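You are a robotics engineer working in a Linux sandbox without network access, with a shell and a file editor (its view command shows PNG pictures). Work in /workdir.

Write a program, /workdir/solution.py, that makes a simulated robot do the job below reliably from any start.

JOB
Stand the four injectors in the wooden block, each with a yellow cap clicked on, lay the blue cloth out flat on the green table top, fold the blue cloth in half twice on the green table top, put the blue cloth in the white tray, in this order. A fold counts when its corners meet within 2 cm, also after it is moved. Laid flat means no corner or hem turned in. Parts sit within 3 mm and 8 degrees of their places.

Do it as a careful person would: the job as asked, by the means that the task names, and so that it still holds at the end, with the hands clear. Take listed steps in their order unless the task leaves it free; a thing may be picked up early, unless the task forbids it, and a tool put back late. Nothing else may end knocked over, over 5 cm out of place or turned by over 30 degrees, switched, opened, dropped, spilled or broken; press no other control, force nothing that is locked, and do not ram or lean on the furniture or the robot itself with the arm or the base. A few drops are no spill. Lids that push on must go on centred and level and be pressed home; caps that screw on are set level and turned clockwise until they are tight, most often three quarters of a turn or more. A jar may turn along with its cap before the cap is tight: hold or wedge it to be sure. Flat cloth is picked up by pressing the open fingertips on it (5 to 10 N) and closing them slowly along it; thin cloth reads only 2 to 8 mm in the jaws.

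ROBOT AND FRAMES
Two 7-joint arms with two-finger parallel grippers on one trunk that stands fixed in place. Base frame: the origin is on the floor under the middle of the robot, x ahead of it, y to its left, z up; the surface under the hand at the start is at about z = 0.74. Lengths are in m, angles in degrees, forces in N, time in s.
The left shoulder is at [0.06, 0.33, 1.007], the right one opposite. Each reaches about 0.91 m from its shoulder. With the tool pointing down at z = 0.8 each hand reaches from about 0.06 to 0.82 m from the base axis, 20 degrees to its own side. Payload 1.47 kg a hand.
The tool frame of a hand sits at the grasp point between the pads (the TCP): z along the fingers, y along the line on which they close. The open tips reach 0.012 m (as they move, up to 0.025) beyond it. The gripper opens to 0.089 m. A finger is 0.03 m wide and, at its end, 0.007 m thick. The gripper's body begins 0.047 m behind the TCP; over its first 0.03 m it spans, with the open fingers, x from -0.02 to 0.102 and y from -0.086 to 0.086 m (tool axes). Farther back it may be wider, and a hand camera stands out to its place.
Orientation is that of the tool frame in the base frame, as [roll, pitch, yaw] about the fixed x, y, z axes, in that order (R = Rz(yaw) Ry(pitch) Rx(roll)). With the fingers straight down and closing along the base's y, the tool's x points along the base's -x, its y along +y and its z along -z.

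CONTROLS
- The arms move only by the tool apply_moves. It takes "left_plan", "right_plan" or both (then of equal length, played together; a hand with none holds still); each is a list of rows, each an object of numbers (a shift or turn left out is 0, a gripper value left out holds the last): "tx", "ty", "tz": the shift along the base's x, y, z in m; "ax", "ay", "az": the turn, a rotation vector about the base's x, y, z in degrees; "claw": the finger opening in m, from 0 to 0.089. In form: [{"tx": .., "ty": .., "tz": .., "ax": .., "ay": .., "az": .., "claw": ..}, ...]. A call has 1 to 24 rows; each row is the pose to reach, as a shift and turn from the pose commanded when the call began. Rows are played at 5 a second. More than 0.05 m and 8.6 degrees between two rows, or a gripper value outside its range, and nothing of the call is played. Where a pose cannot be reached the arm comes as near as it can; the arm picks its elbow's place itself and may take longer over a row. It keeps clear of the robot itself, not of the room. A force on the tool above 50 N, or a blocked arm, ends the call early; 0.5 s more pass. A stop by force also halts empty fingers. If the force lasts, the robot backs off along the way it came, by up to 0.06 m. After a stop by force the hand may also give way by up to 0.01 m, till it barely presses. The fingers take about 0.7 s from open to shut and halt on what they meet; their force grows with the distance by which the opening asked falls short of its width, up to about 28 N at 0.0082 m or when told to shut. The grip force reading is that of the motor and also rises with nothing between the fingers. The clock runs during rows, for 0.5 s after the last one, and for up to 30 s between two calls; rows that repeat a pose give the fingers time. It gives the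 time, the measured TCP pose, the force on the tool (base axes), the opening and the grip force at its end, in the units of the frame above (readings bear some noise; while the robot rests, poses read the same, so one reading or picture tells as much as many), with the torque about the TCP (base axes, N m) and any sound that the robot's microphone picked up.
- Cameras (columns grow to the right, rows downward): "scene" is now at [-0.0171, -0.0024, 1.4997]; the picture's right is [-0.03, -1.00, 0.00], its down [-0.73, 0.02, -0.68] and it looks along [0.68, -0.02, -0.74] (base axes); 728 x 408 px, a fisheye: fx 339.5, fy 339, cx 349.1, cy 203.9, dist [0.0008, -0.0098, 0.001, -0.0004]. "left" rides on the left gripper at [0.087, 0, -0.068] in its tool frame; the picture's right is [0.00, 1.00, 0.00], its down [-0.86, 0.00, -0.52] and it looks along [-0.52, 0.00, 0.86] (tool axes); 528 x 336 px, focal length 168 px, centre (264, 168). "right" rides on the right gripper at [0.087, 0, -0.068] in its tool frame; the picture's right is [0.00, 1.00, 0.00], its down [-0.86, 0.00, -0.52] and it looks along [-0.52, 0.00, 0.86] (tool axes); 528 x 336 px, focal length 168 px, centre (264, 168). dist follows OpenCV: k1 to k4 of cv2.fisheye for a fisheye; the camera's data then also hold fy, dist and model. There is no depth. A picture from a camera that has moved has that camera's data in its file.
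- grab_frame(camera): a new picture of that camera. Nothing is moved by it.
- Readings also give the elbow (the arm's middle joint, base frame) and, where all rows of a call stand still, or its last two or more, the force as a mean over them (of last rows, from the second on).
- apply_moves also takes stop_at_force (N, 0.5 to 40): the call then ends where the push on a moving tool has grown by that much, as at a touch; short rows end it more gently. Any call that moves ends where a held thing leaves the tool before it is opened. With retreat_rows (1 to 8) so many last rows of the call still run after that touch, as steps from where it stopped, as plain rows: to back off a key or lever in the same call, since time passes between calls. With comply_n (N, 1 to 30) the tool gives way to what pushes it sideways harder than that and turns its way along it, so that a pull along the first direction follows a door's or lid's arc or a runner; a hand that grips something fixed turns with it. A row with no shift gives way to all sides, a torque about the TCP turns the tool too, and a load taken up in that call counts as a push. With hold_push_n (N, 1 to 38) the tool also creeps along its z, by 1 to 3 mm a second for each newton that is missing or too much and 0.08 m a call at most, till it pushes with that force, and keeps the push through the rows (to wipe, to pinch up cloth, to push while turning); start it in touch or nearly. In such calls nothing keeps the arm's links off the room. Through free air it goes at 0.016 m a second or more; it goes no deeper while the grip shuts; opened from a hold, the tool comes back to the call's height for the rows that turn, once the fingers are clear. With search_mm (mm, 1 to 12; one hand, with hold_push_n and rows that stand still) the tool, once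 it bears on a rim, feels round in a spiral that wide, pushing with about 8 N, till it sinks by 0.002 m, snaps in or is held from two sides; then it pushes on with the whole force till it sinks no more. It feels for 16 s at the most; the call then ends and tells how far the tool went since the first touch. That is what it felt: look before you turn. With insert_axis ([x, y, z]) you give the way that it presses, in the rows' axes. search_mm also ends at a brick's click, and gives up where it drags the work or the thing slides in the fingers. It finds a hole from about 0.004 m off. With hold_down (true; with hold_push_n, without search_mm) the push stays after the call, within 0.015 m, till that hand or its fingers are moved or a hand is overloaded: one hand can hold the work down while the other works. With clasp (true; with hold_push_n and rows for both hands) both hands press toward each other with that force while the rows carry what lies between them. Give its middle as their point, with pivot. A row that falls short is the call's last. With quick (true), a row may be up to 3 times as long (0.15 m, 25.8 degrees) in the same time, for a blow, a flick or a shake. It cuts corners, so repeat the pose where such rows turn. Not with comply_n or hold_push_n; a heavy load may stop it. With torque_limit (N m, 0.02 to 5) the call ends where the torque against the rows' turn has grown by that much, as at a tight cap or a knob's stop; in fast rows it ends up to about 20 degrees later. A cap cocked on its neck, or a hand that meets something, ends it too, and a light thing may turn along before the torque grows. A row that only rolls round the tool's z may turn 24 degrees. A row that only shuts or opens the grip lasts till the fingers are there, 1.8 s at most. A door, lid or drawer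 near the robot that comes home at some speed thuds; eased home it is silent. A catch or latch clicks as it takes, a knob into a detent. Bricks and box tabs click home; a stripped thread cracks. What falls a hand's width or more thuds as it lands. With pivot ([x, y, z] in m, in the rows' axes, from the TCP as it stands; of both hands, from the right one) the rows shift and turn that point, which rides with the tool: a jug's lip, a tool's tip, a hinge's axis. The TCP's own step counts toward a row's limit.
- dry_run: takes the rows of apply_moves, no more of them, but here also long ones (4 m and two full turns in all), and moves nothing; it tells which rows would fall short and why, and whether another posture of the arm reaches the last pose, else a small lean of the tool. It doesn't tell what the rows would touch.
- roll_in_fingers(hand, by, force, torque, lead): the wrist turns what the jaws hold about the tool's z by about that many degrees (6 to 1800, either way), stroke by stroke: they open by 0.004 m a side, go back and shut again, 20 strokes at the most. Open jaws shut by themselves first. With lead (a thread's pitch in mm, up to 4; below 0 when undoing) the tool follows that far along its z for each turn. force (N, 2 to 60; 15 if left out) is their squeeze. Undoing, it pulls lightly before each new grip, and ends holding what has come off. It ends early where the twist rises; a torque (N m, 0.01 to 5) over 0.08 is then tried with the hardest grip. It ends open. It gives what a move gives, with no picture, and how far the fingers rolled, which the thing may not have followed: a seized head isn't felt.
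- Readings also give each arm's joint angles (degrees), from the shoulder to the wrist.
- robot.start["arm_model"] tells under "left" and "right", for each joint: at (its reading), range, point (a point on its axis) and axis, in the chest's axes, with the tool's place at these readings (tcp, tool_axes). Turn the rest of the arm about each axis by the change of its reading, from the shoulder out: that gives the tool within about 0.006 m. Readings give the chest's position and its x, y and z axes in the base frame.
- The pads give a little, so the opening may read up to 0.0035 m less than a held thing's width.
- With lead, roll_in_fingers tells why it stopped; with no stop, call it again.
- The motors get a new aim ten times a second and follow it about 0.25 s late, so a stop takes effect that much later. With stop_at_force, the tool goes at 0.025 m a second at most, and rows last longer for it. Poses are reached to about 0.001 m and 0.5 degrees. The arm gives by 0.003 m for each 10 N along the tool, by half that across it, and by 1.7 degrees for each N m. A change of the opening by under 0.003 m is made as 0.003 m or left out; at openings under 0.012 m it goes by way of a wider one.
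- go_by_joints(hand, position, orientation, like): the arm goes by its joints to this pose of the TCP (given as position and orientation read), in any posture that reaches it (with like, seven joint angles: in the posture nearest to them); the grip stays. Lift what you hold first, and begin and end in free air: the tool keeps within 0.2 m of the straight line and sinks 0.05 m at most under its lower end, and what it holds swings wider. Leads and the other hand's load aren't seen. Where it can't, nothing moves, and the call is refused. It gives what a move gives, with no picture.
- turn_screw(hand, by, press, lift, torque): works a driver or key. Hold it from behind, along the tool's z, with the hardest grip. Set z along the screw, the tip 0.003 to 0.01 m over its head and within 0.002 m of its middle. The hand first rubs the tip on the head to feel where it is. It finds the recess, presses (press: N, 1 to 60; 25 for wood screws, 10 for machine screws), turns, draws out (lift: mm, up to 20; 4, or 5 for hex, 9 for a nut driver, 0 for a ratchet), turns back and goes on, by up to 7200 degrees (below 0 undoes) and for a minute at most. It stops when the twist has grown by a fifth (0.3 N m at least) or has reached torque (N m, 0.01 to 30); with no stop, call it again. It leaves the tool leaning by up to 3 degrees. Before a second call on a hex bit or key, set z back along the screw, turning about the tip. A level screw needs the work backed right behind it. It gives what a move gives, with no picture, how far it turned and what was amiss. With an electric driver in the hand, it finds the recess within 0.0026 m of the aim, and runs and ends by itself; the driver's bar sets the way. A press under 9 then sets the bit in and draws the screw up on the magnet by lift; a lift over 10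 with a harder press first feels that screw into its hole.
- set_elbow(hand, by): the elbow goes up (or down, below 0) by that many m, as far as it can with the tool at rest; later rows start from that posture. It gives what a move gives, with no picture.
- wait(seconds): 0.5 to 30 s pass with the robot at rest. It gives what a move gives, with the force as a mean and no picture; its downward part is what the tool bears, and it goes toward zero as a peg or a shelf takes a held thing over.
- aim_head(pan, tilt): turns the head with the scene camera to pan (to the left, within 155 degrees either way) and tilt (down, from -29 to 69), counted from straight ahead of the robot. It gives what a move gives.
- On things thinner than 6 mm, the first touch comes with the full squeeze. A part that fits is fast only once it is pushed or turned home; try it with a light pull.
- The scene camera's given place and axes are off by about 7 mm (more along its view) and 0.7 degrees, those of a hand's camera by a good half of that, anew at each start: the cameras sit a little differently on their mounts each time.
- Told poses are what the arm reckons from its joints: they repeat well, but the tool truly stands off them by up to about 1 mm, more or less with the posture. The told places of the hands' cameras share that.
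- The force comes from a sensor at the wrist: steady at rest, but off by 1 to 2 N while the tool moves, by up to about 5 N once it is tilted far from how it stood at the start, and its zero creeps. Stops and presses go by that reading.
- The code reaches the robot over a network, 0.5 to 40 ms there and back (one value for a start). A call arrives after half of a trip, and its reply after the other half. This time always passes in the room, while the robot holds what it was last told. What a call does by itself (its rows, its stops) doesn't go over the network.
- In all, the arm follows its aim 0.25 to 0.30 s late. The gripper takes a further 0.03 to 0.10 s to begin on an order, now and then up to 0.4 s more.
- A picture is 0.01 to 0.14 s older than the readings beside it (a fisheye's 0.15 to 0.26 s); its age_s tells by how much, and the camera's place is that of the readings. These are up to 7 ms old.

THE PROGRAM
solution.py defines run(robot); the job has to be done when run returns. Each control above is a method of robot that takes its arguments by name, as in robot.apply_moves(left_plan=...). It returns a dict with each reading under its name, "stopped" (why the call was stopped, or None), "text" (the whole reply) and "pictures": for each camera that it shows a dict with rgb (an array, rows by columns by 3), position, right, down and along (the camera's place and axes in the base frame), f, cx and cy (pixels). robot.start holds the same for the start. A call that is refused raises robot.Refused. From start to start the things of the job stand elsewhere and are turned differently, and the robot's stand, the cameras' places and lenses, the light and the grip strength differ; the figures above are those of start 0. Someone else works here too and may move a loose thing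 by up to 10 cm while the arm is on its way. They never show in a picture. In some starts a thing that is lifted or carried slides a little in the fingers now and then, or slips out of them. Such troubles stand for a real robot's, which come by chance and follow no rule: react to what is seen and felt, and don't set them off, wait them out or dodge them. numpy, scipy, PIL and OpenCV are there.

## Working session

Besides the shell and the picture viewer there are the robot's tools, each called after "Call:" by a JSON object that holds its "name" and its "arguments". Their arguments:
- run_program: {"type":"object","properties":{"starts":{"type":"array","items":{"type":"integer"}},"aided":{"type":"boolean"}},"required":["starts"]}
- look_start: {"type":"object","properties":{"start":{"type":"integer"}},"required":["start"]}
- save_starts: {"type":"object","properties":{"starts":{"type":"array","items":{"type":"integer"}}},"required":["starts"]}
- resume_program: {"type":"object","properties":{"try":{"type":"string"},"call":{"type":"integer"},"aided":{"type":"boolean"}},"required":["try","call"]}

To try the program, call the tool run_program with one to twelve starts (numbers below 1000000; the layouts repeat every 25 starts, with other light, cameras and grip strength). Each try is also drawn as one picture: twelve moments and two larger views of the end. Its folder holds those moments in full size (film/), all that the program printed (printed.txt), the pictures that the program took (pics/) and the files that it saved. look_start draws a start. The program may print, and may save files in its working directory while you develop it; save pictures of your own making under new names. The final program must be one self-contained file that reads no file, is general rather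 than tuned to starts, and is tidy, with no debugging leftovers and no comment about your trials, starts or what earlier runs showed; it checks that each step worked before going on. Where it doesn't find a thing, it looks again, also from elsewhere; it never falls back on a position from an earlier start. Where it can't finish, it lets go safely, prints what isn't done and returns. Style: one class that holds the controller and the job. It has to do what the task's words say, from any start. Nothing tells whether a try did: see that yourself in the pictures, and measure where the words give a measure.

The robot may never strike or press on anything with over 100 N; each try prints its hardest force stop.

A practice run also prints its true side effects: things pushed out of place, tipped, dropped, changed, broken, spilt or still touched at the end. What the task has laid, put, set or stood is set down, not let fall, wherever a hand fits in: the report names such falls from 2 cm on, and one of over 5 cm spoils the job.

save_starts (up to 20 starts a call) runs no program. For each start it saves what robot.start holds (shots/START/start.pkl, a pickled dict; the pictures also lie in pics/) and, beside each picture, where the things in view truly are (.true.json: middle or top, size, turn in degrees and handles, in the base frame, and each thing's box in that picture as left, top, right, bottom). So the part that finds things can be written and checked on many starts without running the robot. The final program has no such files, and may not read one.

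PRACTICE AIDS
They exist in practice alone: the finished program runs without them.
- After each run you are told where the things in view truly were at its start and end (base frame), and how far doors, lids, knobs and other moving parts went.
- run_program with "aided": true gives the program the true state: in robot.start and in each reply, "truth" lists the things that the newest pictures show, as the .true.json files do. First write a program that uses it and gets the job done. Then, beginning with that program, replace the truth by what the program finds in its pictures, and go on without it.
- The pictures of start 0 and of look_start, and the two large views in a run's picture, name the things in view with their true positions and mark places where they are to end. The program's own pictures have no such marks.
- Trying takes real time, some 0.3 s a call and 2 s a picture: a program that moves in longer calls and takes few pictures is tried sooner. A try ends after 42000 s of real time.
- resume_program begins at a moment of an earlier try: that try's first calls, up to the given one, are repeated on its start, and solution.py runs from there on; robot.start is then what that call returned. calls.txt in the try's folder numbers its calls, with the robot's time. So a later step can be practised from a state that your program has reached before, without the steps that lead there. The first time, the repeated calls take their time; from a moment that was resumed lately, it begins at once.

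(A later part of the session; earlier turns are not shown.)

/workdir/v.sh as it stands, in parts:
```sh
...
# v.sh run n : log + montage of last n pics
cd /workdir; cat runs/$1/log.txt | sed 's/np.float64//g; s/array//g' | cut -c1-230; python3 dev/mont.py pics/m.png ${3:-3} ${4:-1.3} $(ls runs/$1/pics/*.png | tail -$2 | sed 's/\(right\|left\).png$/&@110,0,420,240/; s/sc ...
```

Call:
{"name": "run_program", "arguments": {"starts": [2], "aided": true}}

```text
start 2: the program ran to its end; ended at 3080 s after 1588 calls; force stops 0; side effects: inj block tipped; inj block on the floor; inj on the floor; inj on the floor; picture: runs/025_start2/film.png
truly, at the start (base frame, m): tested injector middle [0.52, 0.394, 0.802], turned -90.0 degrees; tested injector middle [0.48, 0.324, 0.765], turned 97.0 degrees; tested injector middle [0.52, 0.302, 0.802], turned -90.0 degrees; tested injector middle [0.521, 0.179, 0.753], turned -173.0 degrees; yellow dust cap middle [0.368, 0.358, 0.759], turned 149.0 degrees; yellow dust cap middle [0.357, 0.415, 0.759], turned 63.0 degrees; yellow dust cap middle [0.311, 0.294, 0.759], turned 176.0 degrees; yellow dust cap middle [0.323, 0.23, 0.759], turned -57.0 degrees; blue cloth middle [0.406, -0.314, 0.758], its own corners [[0.52, -0.283, 0.758], [0.464, -0.36, 0.741], [0.353, -0.352, 0.741], [0.396, -0.221, 0.742]], 25% lying open; green table top top [0.62, 0.14, 0.74], turned -90.0 degrees; cloth tray top [0.728, 0.294, 0.744], turned -103.0 degrees; orange t-shirt middle [0.412, 0.605, 0.782], its own corners (two of the hem, then the upper outer ends) [[0.294, 0.605, 0.749], [0.452, 0.621, 0.745], [0.314, 0.49, 0.756], [0.336, 0.686, 0.749]], the middle of its top edge [0.541, 0.534, 0.746], 14% lying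 open; laundry tray middle [0.42, 0.597, 0.762], turned -90.0 degrees; carrying block middle [0.422, 0.325, 0.777], turned -90.0 degrees; injector board middle [0.43, 0.325, 0.77], turned -90.0 degrees
truly, at the end (base frame, m): tested injector middle [-0.183, 1.172, 0.013], turned -169.0 degrees; tested injector middle [0.578, -0.033, 0.752], turned -36.0 degrees; yellow dust cap middle [0.359, -0.056, 0.747], turned 73.0 degrees; yellow dust cap middle [0.388, 0.081, 0.747], turned 17.0 degrees; yellow dust cap middle [0.419, 0.004, 0.747], turned 147.0 degrees; yellow dust cap middle [0.523, 0.049, 0.747], turned -72.0 degrees; blue cloth middle [0.406, -0.314, 0.758], its own corners [[0.52, -0.283, 0.758], [0.464, -0.36, 0.741], [0.353, -0.352, 0.741], [0.396, -0.221, 0.742]], 25% lying open; green table top top [0.62, 0.14, 0.74], turned -90.0 degrees; cloth tray top [0.728, 0.294, 0.744], turned -103.0 degrees; red peg middle [0.635, -0.205, 0.746], turned -4.0 degrees; yellow peg middle [0.635, -0.255, 0.746], turned 5.0 degrees; peg tin middle [0.745, -0.225, 0.755], turned 0.0 degrees; white tray middle [0.728, 0.294, 0.751], turned -103.0 degrees; injector board middle [0.43, 0.325, 0.77], turned -90.0 degrees
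```

```bash
cd /workdir; sed 's/array//g; s/np.float64//g' runs/025_start2/log.txt | cut -c1-200 | head -150
```

```text
cal right [ 0.0014 -0.0021  0.0049 -0.0022 -0.0007  0.0041] 0.00017697009203782033
cal left [ 0.0012 -0.0018  0.0018  0.0011 -0.0061  0.0029] 0.00010037459667983084
{'block': (([0.422, 0.326, 0.802]), -0.0), 'rack': (([0.519, 0.326, 0.8  ]), -0.1), 'tray': (([0.726, 0.296, 0.762]), -13.3), 'basket': (([0.419, 0.597, 0.785]), 0.1), 'board': (([0.429, 0.327, 0.752]
   try injector [0.4796 0.325  0.7644] [ 0.1272 -0.9919  0.    ] mis 0.08 True 3 80 50
   try injector [0.5204 0.1785 0.7524] [ 0.1194 -0.9928  0.    ] mis 0.09 True 3 48 152
   try cap [0.3563 0.4155 0.759 ] [0. 0. 1.] mis 0.12 True 3 167 17
   try cap [0.3674 0.3581 0.759 ] [0. 0. 1.] mis 0.05 True 3 161 52
   try cap [0.3103 0.2947 0.759 ] [0. 0. 1.] mis 0.08 True 3 194 103
   try cap [0.3228 0.2304 0.759 ] [0. 0. 1.] mis 0.09 True 3 187 140
#52 t=76 SURVEY 4 views cpu 5.8 block [-7. -0. 50.] -0.1 seated ['ir0', 'ir2']
      inj [52. -1. 12.] [ 0.13 -0.99  0.  ] 0.08 err [-0.  1. -1.] tilt 94
      inj [  92. -147.    0.] [ 0.12 -0.99  0.  ] 0.09 err [-1. -0. -1.] tilt 90
      cap [-72.  90.   7.] [0. 0. 1.] 0.12 err [-1.  1.  0.] tilt 0
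      cap [-61.  32.   7.] [0. 0. 1.] 0.05 err [-1.  0.  0.] tilt 0
      cap [-118.  -31.    7.] [0. 0. 1.] 0.08 err [-1.  1.  0.] tilt 0
      cap [-105.  -96.    7.] [0. 0. 1.] 0.09 err [-0.  0.  0.] tilt 0
  plan cap [0.3563 0.4155 0.759 ] [0. 0. 1.] 201 ('cost 0.70', ([15., 10., -0.]), ([-30.,  10.,   0.]), 0.0, ([0.    , 0.    , 0.0245]), 0.029, ([0.3881, 0.0809, 0.7473]))
  refit cap [ 0.001  -0.0004  0.    ] [0. 0. 1.] mis 0.05 sure 0.15 True
  plan cap [0.3573 0.4151 0.759 ] [0. 0. 1.] 201 ('cost 0.70', ([15., 10., -0.]), ([-30.,  10.,   0.]), 0.0, ([0.    , 0.    , 0.0245]), 0.029, ([0.3881, 0.0809, 0.7473]))
  hover [-0.0004  0.0006  0.    ] mis 0.04 True
   try injector [0.4799 0.3243 0.7644] [ 0.1212 -0.9926  0.    ] mis 0.08 True 0 79 47
   try injector [0.5207 0.1788 0.7524] [ 0.1196 -0.9928  0.    ] mis 0.08 True 0 47 151
   try cap [0.3107 0.2948 0.759 ] [0. 0. 1.] mis 0.07 True 0 194 102
   try cap [0.3879 0.0826 0.747 ] [0. 0. 1.] mis 0.11 True 1 74 378
   try cap [0.3676 0.3583 0.759 ] [0. 0. 1.] mis 0.04 True 0 160 50
   try cap [0.3231 0.2303 0.759 ] [0. 0. 1.] mis 0.09 True 0 186 140
#77 t=123 SURVEY 4 views cpu 12.8 block [-8.  1. 50.] 0.0 seated ['ir0', 'ir2']
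      inj [51. -1. 12.] [ 0.12 -0.99  0.  ] 0.08 err [-0.  0. -1.] tilt 94
      inj [  92. -146.    0.] [ 0.12 -0.99  0.  ] 0.08 err [-0. -0. -1.] tilt 90
      cap [-118.  -30.    7.] [0. 0. 1.] 0.07 err [-0.  1.  0.] tilt 0
      cap [ -41. -242.   -5.] [0. 0. 1.] 0.11 err [-0.  2.  0.] tilt 0
      cap [-61.  33.   7.] [0. 0. 1.] 0.04 err [-0.  0.  0.] tilt 0
      cap [-105.  -95.    7.] [0. 0. 1.] 0.09 err [0. 0. 0.] tilt 0
  plan cap [0.3107 0.2948 0.759 ] [0. 0. 1.] 342 ('cost 1.04', ([-15.,  10.,   0.]), ([-45.,  10.,  -0.]), 0.0, ([0.    , 0.    , 0.0245]), 0.029, ([0.4186, 0.0049, 0.7473]))
  refit cap [ 0.0003 -0.0005  0.    ] [0. 0. 1.] mis 0.05 sure 0.18 True
  plan cap [0.311  0.2943 0.759 ] [0. 0. 1.] 341 ('cost 1.04', ([-15.,  10.,   0.]), ([-45.,  10.,  -0.]), 0.0, ([0.    , 0.    , 0.0245]), 0.029, ([0.4186, 0.0049, 0.7473]))
  hover [0.0001 0.     0.    ] mis 0.02 True
   try injector [0.4796 0.3244 0.7644] [ 0.1218 -0.9926  0.    ] mis 0.08 True 0 81 50
   try injector [0.5205 0.1791 0.7524] [ 0.1181 -0.993   0.    ] mis 0.08 True 0 49 151
   try injector [0.5186 0.395  0.7991] [0.0227 0.0087 0.9997] mis 0.08 True 3 147 466
   try cap [0.4181 0.0081 0.747 ] [0. 0. 1.] mis 0.11 True 1 0 432
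   try cap [0.3878 0.0826 0.747 ] [0. 0. 1.] mis 0.11 True 1 76 378
   try cap [0.3675 0.3583 0.759 ] [0. 0. 1.] mis 0.04 True 0 161 54
   try cap [0.323  0.2303 0.759 ] [0. 0. 1.] mis 0.09 True 0 188 139
#102 t=168 SURVEY 4 views cpu 21.2 block [-7.  0. 50.] 0.1 seated ['ir2']
      inj [51. -1. 12.] [ 0.12 -0.99  0.  ] 0.08 err [-0.  0. -1.] tilt 94
      inj [  92. -146.    0.] [ 0.12 -0.99  0.  ] 0.08 err [-1.  0. -1.] tilt 90
      inj [90. 70. 47.] [0.02 0.01 1.  ] 0.08 err [-1.  1. -3.] tilt 0
      cap [ -10. -317.   -5.] [0. 0. 1.] 0.11 err [-1.  4.  0.] tilt 0
      cap [ -41. -242.   -5.] [0. 0. 1.] 0.11 err [-0.  2.  0.] tilt 0
      cap [-61.  33.   7.] [0. 0. 1.] 0.04 err [-1.  0.  0.] tilt 0
      cap [-105.  -95.    7.] [0. 0. 1.] 0.09 err [-0.  0.  0.] tilt 0
  plan cap [0.3675 0.3583 0.759 ] [0. 0. 1.] 187 ('cost 0.67', ([ 0., 10.,  0.]), ([-30.,  10.,  -0.]), 0.0, ([0.005, 0.   , 0.023]), 0.029, ([0.5234, 0.0499, 0.7473]))
  refit cap [ 0.0008 -0.0001  0.    ] [0. 0. 1.] mis 0.06 sure 0.14 True
  plan cap [0.3682 0.3582 0.759 ] [0. 0. 1.] 187 ('cost 0.67', ([ 0., 10.,  0.]), ([-30.,  10.,  -0.]), 0.0, ([0.005, 0.   , 0.023]), 0.029, ([0.5234, 0.0499, 0.7473]))
  hover [0. 0. 0.] mis 0.00 False
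   try injector [0.4794 0.3251 0.7644] [ 0.124  -0.9923  0.    ] mis 0.08 True 3 81 42
   try injector [0.5201 0.1787 0.7524] [ 0.1177 -0.993   0.    ] mis 0.09 True 3 48 149
   try cap [0.4178 0.0074 0.747 ] [0. 0. 1.] mis 0.13 True 2 0 432
   try cap [0.3876 0.0827 0.747 ] [0. 0. 1.] mis 0.13 True 2 76 377
   try cap [0.3672 0.3583 0.759 ] [0. 0. 1.] mis 0.05 True 3 162 48
   try cap [0.3226 0.2304 0.759 ] [0. 0. 1.] mis 0.09 True 3 188 137
#120 t=200 SURVEY 4 views cpu 27.1 block [-7.  1. 50.] 0.0 seated ['ir0', 'ir2']
      inj [51.  0. 12.] [ 0.12 -0.99  0.  ] 0.08 err [-1.  1. -1.] tilt 94
      inj [  92. -146.    0.] [ 0.12 -0.99  0.  ] 0.09 err [-1. -0. -1.] tilt 90
      cap [ -10. -317.   -5.] [0. 0. 1.] 0.13 err [-1.  3.  0.] tilt 0
      cap [ -40. -242.   -5.] [0. 0. 1.] 0.13 err [-0.  2.  0.] tilt 0
      cap [-61.  33.   7.] [0. 0. 1.] 0.05 err [-1.  0.  0.] tilt 0
      cap [-105.  -94.    7.] [0. 0. 1.] 0.09 err [-0.  0.  0.] tilt 0
  plan cap [0.3226 0.2304 0.759 ] [0. 0. 1.] 260 ('cost 0.80', ([-15.,  20.,   0.]), ([-30.,  20.,  -0.]), 0.0, ([0.01 , 0.   , 0.023]), 0.029, ([0.5229, 0.0498, 0.7473]))
  refit cap [ 0.0008 -0.0006  0.    ] [0. 0. 1.] mis 0.07 sure 0.31 True
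  plan cap [0.3234 0.2298 0.759 ] [0. 0. 1.] 251 ('cost 0.80', ([-15.,  20.,   0.]), ([-30.,  20.,  -0.]), 0.0, ([0.01 , 0.   , 0.023]), 0.029, ([0.5229, 0.0498, 0.7473]))
  hover [0.0001 0.0001 0.    ] mis 0.04 True
   try injector [0.48   0.3244 0.7644] [ 0.1241 -0.9923  0.    ] mis 0.08 True 0 82 52
   try injector [0.5191 0.3955 0.7992] [ 0.0164 -0.0063  0.9998] mis 0.08 True 3 148 464
   try injector [0.5206 0.1793 0.7524] [ 0.1172 -0.9931  0.    ] mis 0.08 True 0 50 152
   try injector [ 0.5307 -0.0812  0.6496] [-0.2246  0.3036  0.926 ] mis 0.44 False 0 65 319
   try injector [ 0.4728 -0.0795  0.6707] [-0.1312  0.4007  0.9068] mis 0.51 False 0 100 319
   try injector [0.5243 0.1472 0.7501] [-0.2748 -0.56    0.7816] mis 0.97 False 1 6 327
   try injector [0.5249 0.1625 0.7457] [-0.1947 -0.5861  0.7865] mis 0.93 False 1 0 302
   try injector [0.3686 0.1173 0.7259] [0.631  0.4901 0.6014] mis 0.57 False 0 144 198
   try injector [0.5189 0.1502 0.7371] [-0.587  -0.7756  0.2323] mis 0.61 False 1 23 308
   try injector [0.3149 0.1449 0.7853] [ 0.8415 -0.209  -0.4982] mis 0.88 False 3 238 220
   try cap [0.4183 0.0078 0.747 ] [0. 0. 1.] mis 0.13 True 1 0 432
   try cap [0.388  0.0826 0.747 ] [0. 0. 1.] mis 0.11 True 1 76 377
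   try cap [0.3678 0.3583 0.759 ] [0. 0. 1.] mis 0.04 True 0 162 51
   try cap [0.5228 0.0505 0.747 ] [0. 0. 1.] mis 0.16 True 0 49 245
   try injector [0.4802 0.3246 0.7644] [ 0.132  -0.9913  0.    ] mis 0.09 True 0 82 52
   try injector [0.519  0.3942 0.7997] [0.0298 0.0355 0.9989] mis 0.11 True 3 148 464
   try injector [0.5207 0.1786 0.7524] [ 0.1171 -0.9931  0.    ] mis 0.08 True 0 50 152
   try injector [0.53   0.4916 0.7631] [-0.5271  0.8493 -0.029 ] mis 1.64 False 4 55 346
   try injector [ 0.5257 -0.0772  0.676 ] [-0.2599  0.4401  0.8595] mis 0.53 False 0 65 319
   try injector [ 0.4732 -0.0808  0.6685] [-0.1121  0.4992  0.8592] mis 0.56 False 0 100 319
   try injector [0.5262 0.1429 0.7423] [-0.2966 -0.5945  0.7474] mis 0.89 False 1 6 327
   try injector [0.5257 0.1646 0.7409] [ 0.2228 -0.9495 -0.2209] mis 0.94 False 1 0 302
   try injector [0.3679 0.1167 0.7231] [0.5619 0.4828 0.6717] mis 0.57 False 0 144 198
   try injector [0.5171 0.1477 0.7394] [-0.5927 -0.7735  0.2244] mis 0.58 False 1 23 308
   try injector [0.3631 0.1168 0.7298] [-0.7909 -0.5057 -0.3444] mis 0.57 False 3 238 220
   try cap [0.4183 0.0078 0.747 ] [0. 0. 1.] mis 0.13 True 1 0 432
   try cap [0.388  0.0826 0.747 ] [0. 0. 1.] mis 0.11 True 1 76 377
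   try cap [0.3678 0.3585 0.759 ] [0. 0. 1.] mis 0.04 True 0 162 51
   try cap [0.5228 0.0506 0.747 ] [0. 0. 1.] mis 0.15 True 0 49 245
   try injector [ 0.5308 -0.0566  0.7334] [-0.4445  0.4269  0.7875] mis 0.77 False 8 87 319
   try injector [0.4805 0.3244 0.7644] [ 0.1458 -0.9893  0.    ] mis 0.09 True 0 82 52
   try injector [0.5207 0.179  0.7524] [ 0.115  -0.9934  0.    ] mis 0.09 True 0 50 152
   try injector [0.5192 0.3947 0.7997] [0.0243 0.0317 0.9992] mis 0.14 True 3 147 466
   try injector [0.5571 0.4951 0.7105] [ 0.0494 -0.9619  0.269 ] mis 0.33 False 6 78 272
   try injector [0.529  0.1456 0.7409] [ 0.363  -0.9137 -0.1826] mis 0.51 False 8 81 194
   try injector [ 0.5163 -0.0645  0.7303] [-0.4407  0.4413  0.7817] mis 0.53 False 8 126 319
   try injector [ 0.5799 -0.0553  0.778 ] [-0.4615  0.4078  0.7878] mis 0.58 False 8 43 338
   try injector [ 0.5261 -0.057   0.7402] [-0.4478  0.4122  0.7934] mis 0.62 False 8 104 326
   try injector [0.5174 0.3012 0.7997] [0.0579 0.0353 0.9977] mis 0.06 True 7 245 279
   try cap [0.4185 0.007  0.747 ] [0. 0. 1.] mis 0.12 True 1 0 432
   try cap [0.3881 0.0824 0.747 ] [0. 0. 1.] mis 0.13 True 1 76 377
   try cap [0.3679 0.3586 0.759 ] [0. 0. 1.] mis 0.04 True 0 162 51
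   try cap [0.5228 0.0506 0.747 ] [0. 0. 1.] mis 0.17 True 7 133 153
#161 t=279 SURVEY 9 views cpu 49.8 block [-8. -0. 50.] -0.0 seated []
      inj [51. -2. 12.] [ 0.15 -0.99  0.  ] 0.09 err [ 0.  0. -1.] tilt 94
      inj [  91. -147.    0.] [ 0.12 -0.99  0.  ] 0.09 err [-0.  0. -1.] tilt 90
      inj [90. 69. 48.] [0.02 0.03 1.  ] 0.14 err [-1.  1. -2.] tilt 0
      inj [ 88. -25.  48.] [0.06 0.04 1.  ] 0.06 err [-3. -1. -2.] tilt 0
      cap [ -11. -319.   -5.] [0. 0. 1.] 0.12 err [-1.  3.  0.] tilt 0
      cap [ -42. -244.   -5.] [0. 0. 1.] 0.13 err [0. 1. 0.] tilt 0
      cap [-62.  33.   7.] [0. 0. 1.] 0.04 err [-0.  1.  0.] tilt 0
      cap [  93. -275.   -5.] [0. 0. 1.] 0.17 err [-0.  2.  0.] tilt 0
  plan injector [0.4805 0.3244 0.7644] [ 0.1458 -0.9893  0.    ] 186 None
  plan injector [0.5207 0.179  0.7524] [ 0.115  -0.9934  0.    ] 3 ('cost 0.50', ([-83.,   0.,  -0.]), ([-127.,    0.,    0.]), 0.019, ([0.    , 0.    , 0.0159]), 0.039, ([ 0.5696, -0.054 ,  0.7523]))
  refit injector [ 0.0005 -0.0015  0.    ] [ 0.1242 -0.9923  0.    ] mis 0.10 sure 0.00 True
  plan injector [0.5212 0.1776 0.7524] [ 0.1242 -0.9923  0.    ] 3 ('cost 0.49', ([-83.,   0.,  -0.]), ([53.,  0., -0.]), 0.019, ([0.    , 0.    , 0.0159]), 0.039, ([ 0.5696, -0.054 ,  0.7523]))
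  hover [0.0002 0.0035 0.    ] mis 0.09 True
   try injector [ 0.5664 -0.0551  0.7392] [0.4419 0.8435 0.3053] mis 0.06 True 0 0 318
   try injector [0.4796 0.3245 0.7644] [ 0.1202 -0.9927  0.    ] mis 0.08 True 0 80 50
   try injector [0.5186 0.3952 0.799 ] [0.0216 0.     0.9998] mis 0.08 True 3 150 463
   try cap [0.4182 0.0077 0.747 ] [0. 0. 1.] mis 0.11 True 1 0 432
   try cap [0.3879 0.0824 0.747 ] [0. 0. 1.] mis 0.11 True 1 75 378
   try cap [0.3676 0.358  0.759 ] [0. 0. 1.] mis 0.05 True 0 161 50
   try cap [0.5222 0.05   0.7485] [-0.9781 -0.2081 -0.    ] mis 0.17 True 0 49 246
#189 t=333 SURVEY 4 views cpu 55.4 block [-8.  0. 50.] 0.1 seated ['ir2']
      inj [ 138. -380.  -13.] [0.44 0.84 0.31] 0.06 err [ -2.   1. -13.] tilt 89
      inj [51. -0. 12.] [ 0.12 -0.99  0.  ] 0.08 err [-0.  0. -1.] tilt 94
      inj [90. 70. 47.] [0.02 0.   1.  ] 0.08 err [-1.  1. -3.] tilt 0
      cap [ -10. -317.   -5.] [0. 0. 1.] 0.11 err [-1.  4.  0.] tilt 0
      cap [ -41. -242.   -5.] [0. 0. 1.] 0.11 err [-0.  1.  0.] tilt 0
      cap [-61.  33.   7.] [0. 0. 1.] 0.05 err [-0.  0.  0.] tilt 0
      cap [  94. -275.   -4.] [-0.98 -0.21 -0.  ] 0.17 err [-1.  1.  1.] tilt 0
  plan injector [0.4796 0.3245 0.7644] [ 0.1202 -0.9927  0.    ] 186 None
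  plan cap [0.3676 0.358  0.759 ] [0. 0. 1.] 542 ('cost 1.63', ([30.,  0.,  0.]), ([-45.,   0.,   0.]), 0.0, ([0.01 , 0.   , 0.023]), 0.029, ([ 0.3585, -0.0551,  0.7473]))
  refit cap [0.0006 0.0001 0.    ] [0. 0. 1.] mis 0.05 sure 0.14 True
  plan cap [0.3682 0.3581 0.759 ] [0. 0. 1.] 538 ('cost 1.63', ([30.,  0.,  0.]), ([-45.,   0.,   0.]), 0.0, ([0.01 , 0.   , 0.023]), 0.029, ([ 0.3585, -0.0551,  0.7473]))
  hover [-0.0001  0.0011  0.    ] mis 0.02 True
```

```bash
cd /workdir; ls runs/025_start2 | head; grep -v '   try' runs/025_start2/log.txt | wc -l; grep -v '   try' runs/025_start2/log.txt | cut -c1-220 | sed -n 100,260p
```

```text
calls.txt
film
film.png
log.txt
pics
printed.txt
solution.py
608
#276 t=518 SURVEY 9 views cpu 89.7 block [-6.  1. 50.] -0.2 seated []
      inj [ 128. -378.    3.] [-0.08  0.82  0.57] 0.34 err [-4. -1.  3.] tilt 90
      inj [51. -1. 12.] [ 0.14 -0.99  0.  ] 0.08 err [ 0.  1. -1.] tilt 94
      cap [ -71. -379.   -5.] [0. 0. 1.] 0.11 err [-1.  3.  0.] tilt 0
      cap [ -11. -319.   -5.] [0. 0. 1.] 0.15 err [-1.  3.  0.] tilt 0
      cap [ -41. -244.   -5.] [0. 0. 1.] 0.13 err [0. 1. 0.] tilt 0
      cap [  93. -276.   -5.] [0. 0. 1.] 0.17 err [-0.  1.  0.] tilt 0
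  plan injector [0.4802 0.3246 0.7644] [ 0.1396 -0.9902  0.    ] 186 None
  slide block [-0.08    0.0002 -0.    ] 0.019719367840970965 [0.423  0.3274 0.8105]
#310 t=593 SURVEY 9 views cpu 107.2 block [-86.   2.  50.] -0.3 seated []
      inj [ 127. -378.    3.] [0.02 0.84 0.54] 0.34 err [-4. -1.  3.] tilt 90
      inj [52. -2. 12.] [ 0.16 -0.99  0.  ] 0.14 err [ 2. -1. -1.] tilt 94
      inj [ 147. -380.  -15.] [0.1  0.88 0.47] 0.24 err [ 15.  -3. -15.] tilt 90
      cap [ -71. -379.   -5.] [0. 0. 1.] 0.12 err [-0.  3.  0.] tilt 0
      cap [ -11. -319.   -5.] [0. 0. 1.] 0.15 err [-1.  3.  0.] tilt 0
      cap [  93. -275.   -5.] [0. 0. 1.] 0.18 err [-0.  1.  0.] tilt 0
      cap [ -41. -243.   -5.] [0. 0. 1.] 0.13 err [-0.  1.  0.] tilt 0
  plan injector [0.4817 0.3234 0.7644] [ 0.1603 -0.9871  0.    ] 186 None
  plan injector [ 0.5565 -0.0518  0.755 ] [0.0225 0.8391 0.5435] 464 ('cost 1.91', array([-99.,   4.,  13.]), array([-45.,  60.,   0.]), 0.019, array([0.    , 0.    , 0.0189]), 0.039, array([0.3439, 0.3965, 0.804 ]))
  refit injector [-0.0063  0.0004 -0.0099] [-0.0416  0.9342  0.3544] mis 0.44 sure 0.00 False
#344 t=658 SURVEY 9 views cpu 128.0 block [-86.   2.  50.] -0.4 seated []
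      inj [ 128. -378.    3.] [0.01 0.84 0.54] 0.35 err [-4. -1.  3.] tilt 90
      inj [52. -3. 12.] [ 0.16 -0.99  0.  ] 0.15 err [ 2. -1. -1.] tilt 94
      inj [ 149. -377.  -14.] [-0.07 -0.87 -0.48] 0.25 err [ 17.  -0. -14.] tilt 90
      cap [ -71. -379.   -5.] [0. 0. 1.] 0.11 err [-1.  3.  0.] tilt 0
      cap [ -11. -319.   -5.] [0. 0. 1.] 0.11 err [-1.  3.  0.] tilt 0
      cap [ -41. -244.   -5.] [0. 0. 1.] 0.13 err [0. 1. 0.] tilt 0
      cap [  94. -276.   -5.] [0. 0. 1.] 0.18 err [-0.  1.  0.] tilt 0
  plan injector [0.4816 0.3234 0.7644] [ 0.1618 -0.9868  0.    ] 186 None
  plan injector [ 0.5568 -0.0516  0.7552] [0.0123 0.8385 0.5448] 392 ('cost 1.74', array([-91.,   3.,   0.]), array([-45.,  60.,   0.]), 0.019, array([0.    , 0.    , 0.0219]), 0.039, array([0.3439, 0.3964, 0.804 ]))
  refit injector [-0.0052  0.0011 -0.0098] [-0.0423  0.8999  0.4341] mis 0.46 sure 0.00 False
#378 t=724 SURVEY 9 views cpu 148.5 block [-86.   2.  50.] -0.4 seated []
      inj [ 129. -377.    2.] [0.1  0.86 0.49] 0.32 err [-3. -0.  2.] tilt 90
      inj [52. -2. 12.] [ 0.16 -0.99  0.  ] 0.14 err [ 2. -1. -1.] tilt 94
      inj [ 132. -375.    0.] [0.62 0.79 0.  ] 0.40 err [0. 2. 0.] tilt 90
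      cap [ -71. -379.   -5.] [0. 0. 1.] 0.10 err [-1.  3.  0.] tilt 0
      cap [ -11. -319.   -5.] [0. 0. 1.] 0.13 err [-1.  3.  0.] tilt 0
      cap [ -41. -244.   -5.] [0. 0. 1.] 0.13 err [-0.  1.  0.] tilt 0
      cap [  93. -275.   -5.] [0. 0. 1.] 0.18 err [-0.  1.  0.] tilt 0
  plan injector [0.4815 0.3233 0.7644] [ 0.1583 -0.9874  0.    ] 186 None
  plan injector [ 0.5583 -0.0512  0.7539] [0.1025 0.863  0.4948] 613 ('cost 2.39', array([-97., -20.,   0.]), array([15., 40.,  0.]), 0.026, array([0.    , 0.    , 0.0219]), 0.039, array([0.344 , 0.3964, 0.804 ]))
  refit injector [-0.0051  0.0028 -0.012 ] [-0.3244  0.8806  0.3454] mis 0.38 sure 0.00 True
#412 t=791 SURVEY 9 views cpu 171.0 block [-86.   2.  50.] -0.4 seated []
      inj [ 127. -377.    4.] [-0.06  0.82  0.57] 0.33 err [-4. -1.  4.] tilt 90
      inj [52. -2. 12.] [ 0.16 -0.99  0.  ] 0.14 err [ 2. -0. -1.] tilt 94
      cap [ -71. -379.   -5.] [0. 0. 1.] 0.11 err [-1.  3.  0.] tilt 0
      cap [ -11. -319.   -5.] [0. 0. 1.] 0.16 err [-1.  3.  0.] tilt 0
      cap [ -41. -243.   -5.] [0. 0. 1.] 0.12 err [-0.  1.  0.] tilt 0
      cap [  94. -275.   -5.] [0. 0. 1.] 0.18 err [-0.  1.  0.] tilt 0
  plan injector [0.4816 0.3237 0.7644] [ 0.1581 -0.9874  0.    ] 186 None
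  plan injector [ 0.5567 -0.0516  0.7556] [-0.0611  0.8222  0.5659] 25 ('cost 0.78', array([-86., -16.,   0.]), array([15., 40.,  0.]), 0.019, array([0.    , 0.    , 0.0159]), 0.039, array([0.344 , 0.3963, 0.804 ]))
  refit injector [ 0.0044  0.002  -0.0077] [-0.3191  0.8385  0.4416] mis 0.59 sure 0.00 False
#446 t=855 SURVEY 9 views cpu 190.1 block [-86.   2.  50.] -0.4 seated []
      inj [ 128. -377.    1.] [-0.01  0.84  0.55] 0.33 err [-4. -1.  1.] tilt 90
      inj [52. -2. 12.] [ 0.16 -0.99  0.  ] 0.14 err [ 2. -1. -1.] tilt 94
      inj [ 148. -380.  -17.] [0.1  0.87 0.47] 0.26 err [ 16.  -4. -17.] tilt 90
      cap [ -71. -379.   -5.] [0. 0. 1.] 0.10 err [-1.  2.  0.] tilt 0
      cap [ -11. -319.   -5.] [0. 0. 1.] 0.13 err [-1.  3.  0.] tilt 0
      cap [ -41. -243.   -5.] [0. 0. 1.] 0.13 err [-0.  1.  0.] tilt 0
      cap [  93. -275.   -5.] [0. 0. 1.] 0.18 err [-0.  2.  0.] tilt 0
  plan injector [0.4816 0.3235 0.7644] [ 0.1576 -0.9875  0.    ] 186 None
  plan injector [ 0.5573 -0.0518  0.7533] [-0.0115  0.8357  0.5491] 377 ('cost 1.78', array([-97.,   4.,  13.]), array([-45.,  60.,   0.]), 0.019, array([0.    , 0.    , 0.0189]), 0.039, array([0.3439, 0.3964, 0.804 ]))
  refit injector [-0.0067  0.0012 -0.0087] [-0.0984  0.9408  0.3243] mis 0.44 sure 0.00 False
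#480 t=922 SURVEY 9 views cpu 211.3 block [-86.   2.  50.] -0.4 seated []
      inj [ 126. -376.    5.] [-0.04  0.82  0.57] 0.33 err [-6.  0.  5.] tilt 90
      inj [52. -2. 12.] [ 0.16 -0.99  0.  ] 0.14 err [ 1. -0. -1.] tilt 94
      inj [ 132. -374.    0.] [0.61 0.79 0.  ] 0.30 err [-0.  2.  0.] tilt 90
      cap [ -71. -379.   -5.] [0. 0. 1.] 0.11 err [-1.  3.  0.] tilt 0
      cap [ -11. -319.   -5.] [0. 0. 1.] 0.16 err [-1.  3.  0.] tilt 0
      cap [ -41. -243.   -5.] [0. 0. 1.] 0.13 err [-0.  1.  0.] tilt 0
      cap [  93. -275.   -5.] [0. 0. 1.] 0.18 err [-1.  1.  0.] tilt 0
  plan injector [0.4814 0.3236 0.7644] [ 0.1586 -0.9873  0.    ] 186 None
  plan injector [ 0.5551 -0.0508  0.7569] [-0.0428  0.8223  0.5674] 330 ('cost 1.63', array([-87.,  -5.,   0.]), array([15., 50., -0.]), 0.026, array([0.    , 0.    , 0.0219]), 0.039, array([0.3439, 0.3965, 0.804 ]))
  refit injector [-0.0045  0.0058 -0.0257] [-0.2569  0.7016  0.6646] mis 0.48 sure 0.00 False
#514 t=988 SURVEY 9 views cpu 233.0 block [-86.   2.  50.] -0.3 seated []
      inj [ 128. -377.    3.] [-0.03  0.83  0.55] 0.33 err [-4. -1.  3.] tilt 90
      inj [52. -2. 12.] [ 0.16 -0.99  0.  ] 0.14 err [ 2. -1. -1.] tilt 94
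      cap [ -71. -379.   -5.] [0. 0. 1.] 0.11 err [-1.  3.  0.] tilt 0
      cap [ -11. -319.   -5.] [0. 0. 1.] 0.11 err [-1.  3.  0.] tilt 0
      cap [  94. -275.   -5.] [0. 0. 1.] 0.17 err [-0.  1.  0.] tilt 0
      cap [ -41. -243.   -5.] [0. 0. 1.] 0.13 err [-0.  1.  0.] tilt 0
  plan injector [0.4816 0.3233 0.7644] [ 0.1601 -0.9871  0.    ] 186 None
  plan injector [ 0.5569 -0.0517  0.7552] [-0.0263  0.8318  0.5545] 18 ('cost 0.77', array([-88., -16.,   0.]), array([15., 40.,  0.]), 0.019, array([0.    , 0.    , 0.0159]), 0.039, array([0.3436, 0.3964, 0.804 ]))
  refit injector [ 0.0006  0.     -0.0023] [-0.0382  0.8222  0.568 ] mis 0.70 sure 0.00 False
#548 t=1053 SURVEY 9 views cpu 252.7 block [-86.   2.  50.] -0.3 seated []
      inj [ 128. -378.    3.] [-0.    0.84  0.54] 0.33 err [-4. -1.  3.] tilt 90
      inj [52. -2. 12.] [ 0.16 -0.99  0.  ] 0.14 err [ 2. -0. -1.] tilt 94
      cap [ -71. -379.   -5.] [0. 0. 1.] 0.13 err [-1.  3.  0.] tilt 0
      cap [ -11. -319.   -5.] [0. 0. 1.] 0.15 err [-1.  3.  0.] tilt 0
      cap [ -41. -243.   -5.] [0. 0. 1.] 0.13 err [-0.  1.  0.] tilt 0
      cap [  93. -276.   -5.] [0. 0. 1.] 0.18 err [-0.  1.  0.] tilt 0
  plan injector [0.4815 0.3236 0.7644] [ 0.1579 -0.9874  0.    ] 186 None
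  plan injector [ 0.5571 -0.0519  0.7549] [-0.0034  0.8401  0.5424] 12 ('cost 0.77', array([-90., -27.,   0.]), array([15., 30., -0.]), 0.019, array([0.    , 0.    , 0.0159]), 0.039, array([0.3438, 0.3964, 0.804 ]))
  refit injector [ 0.0016  0.0001 -0.0039] [-0.0373  0.8185  0.5733] mis 0.69 sure 0.00 False
#582 t=1118 SURVEY 9 views cpu 272.5 block [-86.   2.  50.] -0.5 seated []
      inj [ 128. -378.    3.] [-0.05  0.83  0.56] 0.32 err [-4. -1.  3.] tilt 90
      inj [52. -2. 12.] [ 0.16 -0.99  0.  ] 0.14 err [ 2. -1. -1.] tilt 94
      inj [ 132. -375.    0.] [0.61 0.79 0.  ] 0.30 err [0. 2. 0.] tilt 90
      cap [ -71. -379.   -5.] [0. 0. 1.] 0.12 err [-1.  3.  0.] tilt 0
      cap [ -11. -319.   -5.] [0. 0. 1.] 0.15 err [-1.  3.  0.] tilt 0
      cap [ -41. -243.   -5.] [0. 0. 1.] 0.13 err [-0.  1.  0.] tilt 0
      cap [  93. -275.   -5.] [0. 0. 1.] 0.18 err [-0.  1.  0.] tilt 0
  plan injector [0.4817 0.3234 0.7644] [ 0.16   -0.9871  0.    ] 186 None
  plan injector [ 0.5574 -0.0519  0.7548] [-0.0453  0.8256  0.5624] 567 ('cost 2.06', array([-87.,  -6.,   0.]), array([15., 50., -0.]), 0.026, array([0.    , 0.    , 0.0219]), 0.039, array([0.344 , 0.3965, 0.804 ]))
  refit injector [-0.0042  0.0094 -0.0278] [-0.3486  0.5896  0.7286] mis 0.50 sure 0.00 False
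#616 t=1186 SURVEY 9 views cpu 296.1 block [-86.   2.  50.] -0.4 seated []
      inj [ 129. -378.    2.] [-0.01  0.84  0.55] 0.33 err [-3. -1.  2.] tilt 90
      inj [52. -2. 12.] [ 0.16 -0.99  0.  ] 0.14 err [ 2. -1. -1.] tilt 94
      cap [ -71. -379.   -5.] [0. 0. 1.] 0.12 err [-1.  3.  0.] tilt 0
      cap [ -11. -319.   -5.] [0. 0. 1.] 0.16 err [-1.  3.  0.] tilt 0
      cap [  94. -275.   -5.] [0. 0. 1.] 0.18 err [-0.  1.  0.] tilt 0
      cap [ -41. -243.   -5.] [0. 0. 1.] 0.13 err [-0.  1.  0.] tilt 0
  plan injector [0.4816 0.3234 0.7644] [ 0.1603 -0.9871  0.    ] 186 None
  plan injector [ 0.5579 -0.0522  0.7539] [-0.0088  0.8375  0.5463] 16 ('cost 0.77', array([-89., -17.,   0.]), array([15., 40.,  0.]), 0.019, array([0.    , 0.    , 0.0159]), 0.039, array([0.3439, 0.3965, 0.804 ]))
  refit injector [ 0.0003  0.0002 -0.0011] [-0.0172  0.8332  0.5527] mis 0.70 sure 0.00 False
#650 t=1251 SURVEY 9 views cpu 315.1 block [-86.   2.  50.] -0.3 seated []
      inj [ 128. -378.    2.] [0.02 0.84 0.54] 0.34 err [-4. -1.  2.] tilt 90
      inj [52. -2. 12.] [ 0.16 -0.99  0.  ] 0.15 err [ 2. -1. -1.] tilt 94
      cap [ -71. -379.   -5.] [0. 0. 1.] 0.12 err [-1.  3.  0.] tilt 0
      cap [ -11. -319.   -5.] [0. 0. 1.] 0.14 err [-1.  3.  0.] tilt 0
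      cap [ -41. -243.   -5.] [0. 0. 1.] 0.13 err [-0.  1.  0.] tilt 0
      cap [  94. -275.   -5.] [0. 0. 1.] 0.18 err [-0.  1.  0.] tilt 0
  plan injector [0.4816 0.3234 0.7644] [ 0.1597 -0.9872  0.    ] 186 None
  plan injector [ 0.5574 -0.0522  0.7542] [0.0193 0.8415 0.5399] 4 ('cost 0.74', array([-91., -27.,   0.]), array([15., 30., -0.]), 0.019, array([0.    , 0.    , 0.0159]), 0.039, array([0.3437, 0.3965, 0.804 ]))
  refit injector [ 0.0011  0.0003 -0.0036] [0.0014 0.8248 0.5655] mis 0.70 sure 0.00 False
#684 t=1314 SURVEY 9 views cpu 333.5 block [-86.   2.  50.] -0.4 seated []
      inj [ 128. -377.    3.] [-0.05  0.83  0.56] 0.32 err [-4. -1.  3.] tilt 90
      inj [52. -2. 12.] [ 0.16 -0.99  0.  ] 0.14 err [ 2. -1. -1.] tilt 94
      cap [ -71. -379.   -5.] [0. 0. 1.] 0.12 err [-1.  3.  0.] tilt 0
      cap [ -11. -319.   -5.] [0. 0. 1.] 0.16 err [-1.  3.  0.] tilt 0
      cap [  94. -275.   -5.] [0. 0. 1.] 0.19 err [-0.  1.  0.] tilt 0
      cap [ -41. -243.   -5.] [0. 0. 1.] 0.13 err [0. 1. 0.] tilt 0
  plan injector [0.4815 0.3235 0.7644] [ 0.1573 -0.9875  0.    ] 186 None
  plan injector [ 0.557  -0.0518  0.7549] [-0.0476  0.8291  0.557 ] 24 ('cost 0.79', array([-87., -16.,   0.]), array([15., 40.,  0.]), 0.019, array([0.    , 0.    , 0.0159]), 0.039, array([0.3438, 0.3965, 0.804 ]))
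  refit injector [ 0.0007  0.0003 -0.0023] [-0.0635  0.8192  0.5699] mis 0.70 sure 0.00 False
#718 t=1377 SURVEY 9 views cpu 351.2 block [-86.   2.  50.] -0.3 seated []
      inj [ 128. -378.    3.] [-0.02  0.84  0.55] 0.34 err [-4. -1.  3.] tilt 90
      inj [52. -3. 12.] [ 0.16 -0.99  0.  ] 0.14 err [ 2. -1. -1.] tilt 94
      inj [ 132. -375.    0.] [0.61 0.79 0.  ] 0.33 err [-0.  2.  0.] tilt 90
      cap [ -71. -379.   -5.] [0. 0. 1.] 0.12 err [-1.  3.  0.] tilt 0
      cap [ -11. -319.   -5.] [0. 0. 1.] 0.15 err [-1.  3.  0.] tilt 0
      cap [ -41. -244.   -5.] [0. 0. 1.] 0.13 err [-0.  1.  0.] tilt 0
      cap [  93. -275.   -5.] [0. 0. 1.] 0.18 err [-0.  1.  0.] tilt 0
  plan injector [0.4816 0.3234 0.7644] [ 0.1601 -0.9871  0.    ] 186 None
  plan injector [ 0.5573 -0.0517  0.7546] [-0.0216  0.8358  0.5486] 550 ('cost 2.18', array([-89.,  -7.,   0.]), array([15., 50., -0.]), 0.026, array([0.    , 0.    , 0.0219]), 0.039, array([0.3438, 0.3966, 0.804 ]))
  refit injector [-0.0039  0.0104 -0.031 ] [-0.3149  0.5434  0.7781] mis 0.52 sure 0.00 False
#752 t=1442 SURVEY 9 views cpu 371.5 block [-86.   2.  50.] -0.5 seated []
      inj [ 128. -377.    3.] [-0.    0.84  0.55] 0.33 err [-4. -1.  3.] tilt 90
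      inj [52. -2. 12.] [ 0.16 -0.99  0.  ] 0.15 err [ 2. -1. -1.] tilt 94
      inj [ 149. -377.  -14.] [-0.06 -0.87 -0.49] 0.25 err [ 17.   0. -14.] tilt 90
      inj [128. 182. -65.] [ 0.06 -0.99  0.09] 0.22 err [ 77. 184. -78.] tilt 94
      cap [ -71. -378.   -5.] [0. 0. 1.] 0.12 err [-1.  3.  0.] tilt 0
      cap [ -11. -319.   -5.] [0. 0. 1.] 0.15 err [-1.  3.  0.] tilt 0
      cap [  93. -275.   -5.] [0. 0. 1.] 0.18 err [-0.  1.  0.] tilt 0
      cap [ -41. -243.   -5.] [0. 0. 1.] 0.12 err [-0.  1.  0.] tilt 0
  plan injector [0.4816 0.3233 0.7644] [ 0.1622 -0.9868  0.    ] 186 None
  plan injector [0.5569 0.5076 0.6869] [ 0.0599 -0.9943  0.0887] 180 None
  plan injector [ 0.5568 -0.0518  0.7552] [-0.002   0.8361  0.5486] 392 ('cost 1.75', array([-90.,   3.,   0.]), array([-45.,  60.,   0.]), 0.019, array([0.    , 0.    , 0.0219]), 0.039, array([0.344 , 0.3965, 0.804 ]))
  refit injector [-0.0052  0.0008 -0.01  ] [-0.061   0.9     0.4315] mis 0.47 sure 0.00 False
#786 t=1508 SURVEY 9 views cpu 392.2 block [-86.   2.  50.] -0.5 seated []
      inj [ 132. -375.    0.] [0.61 0.79 0.  ] 0.20 err [0. 2. 0.] tilt 90
```

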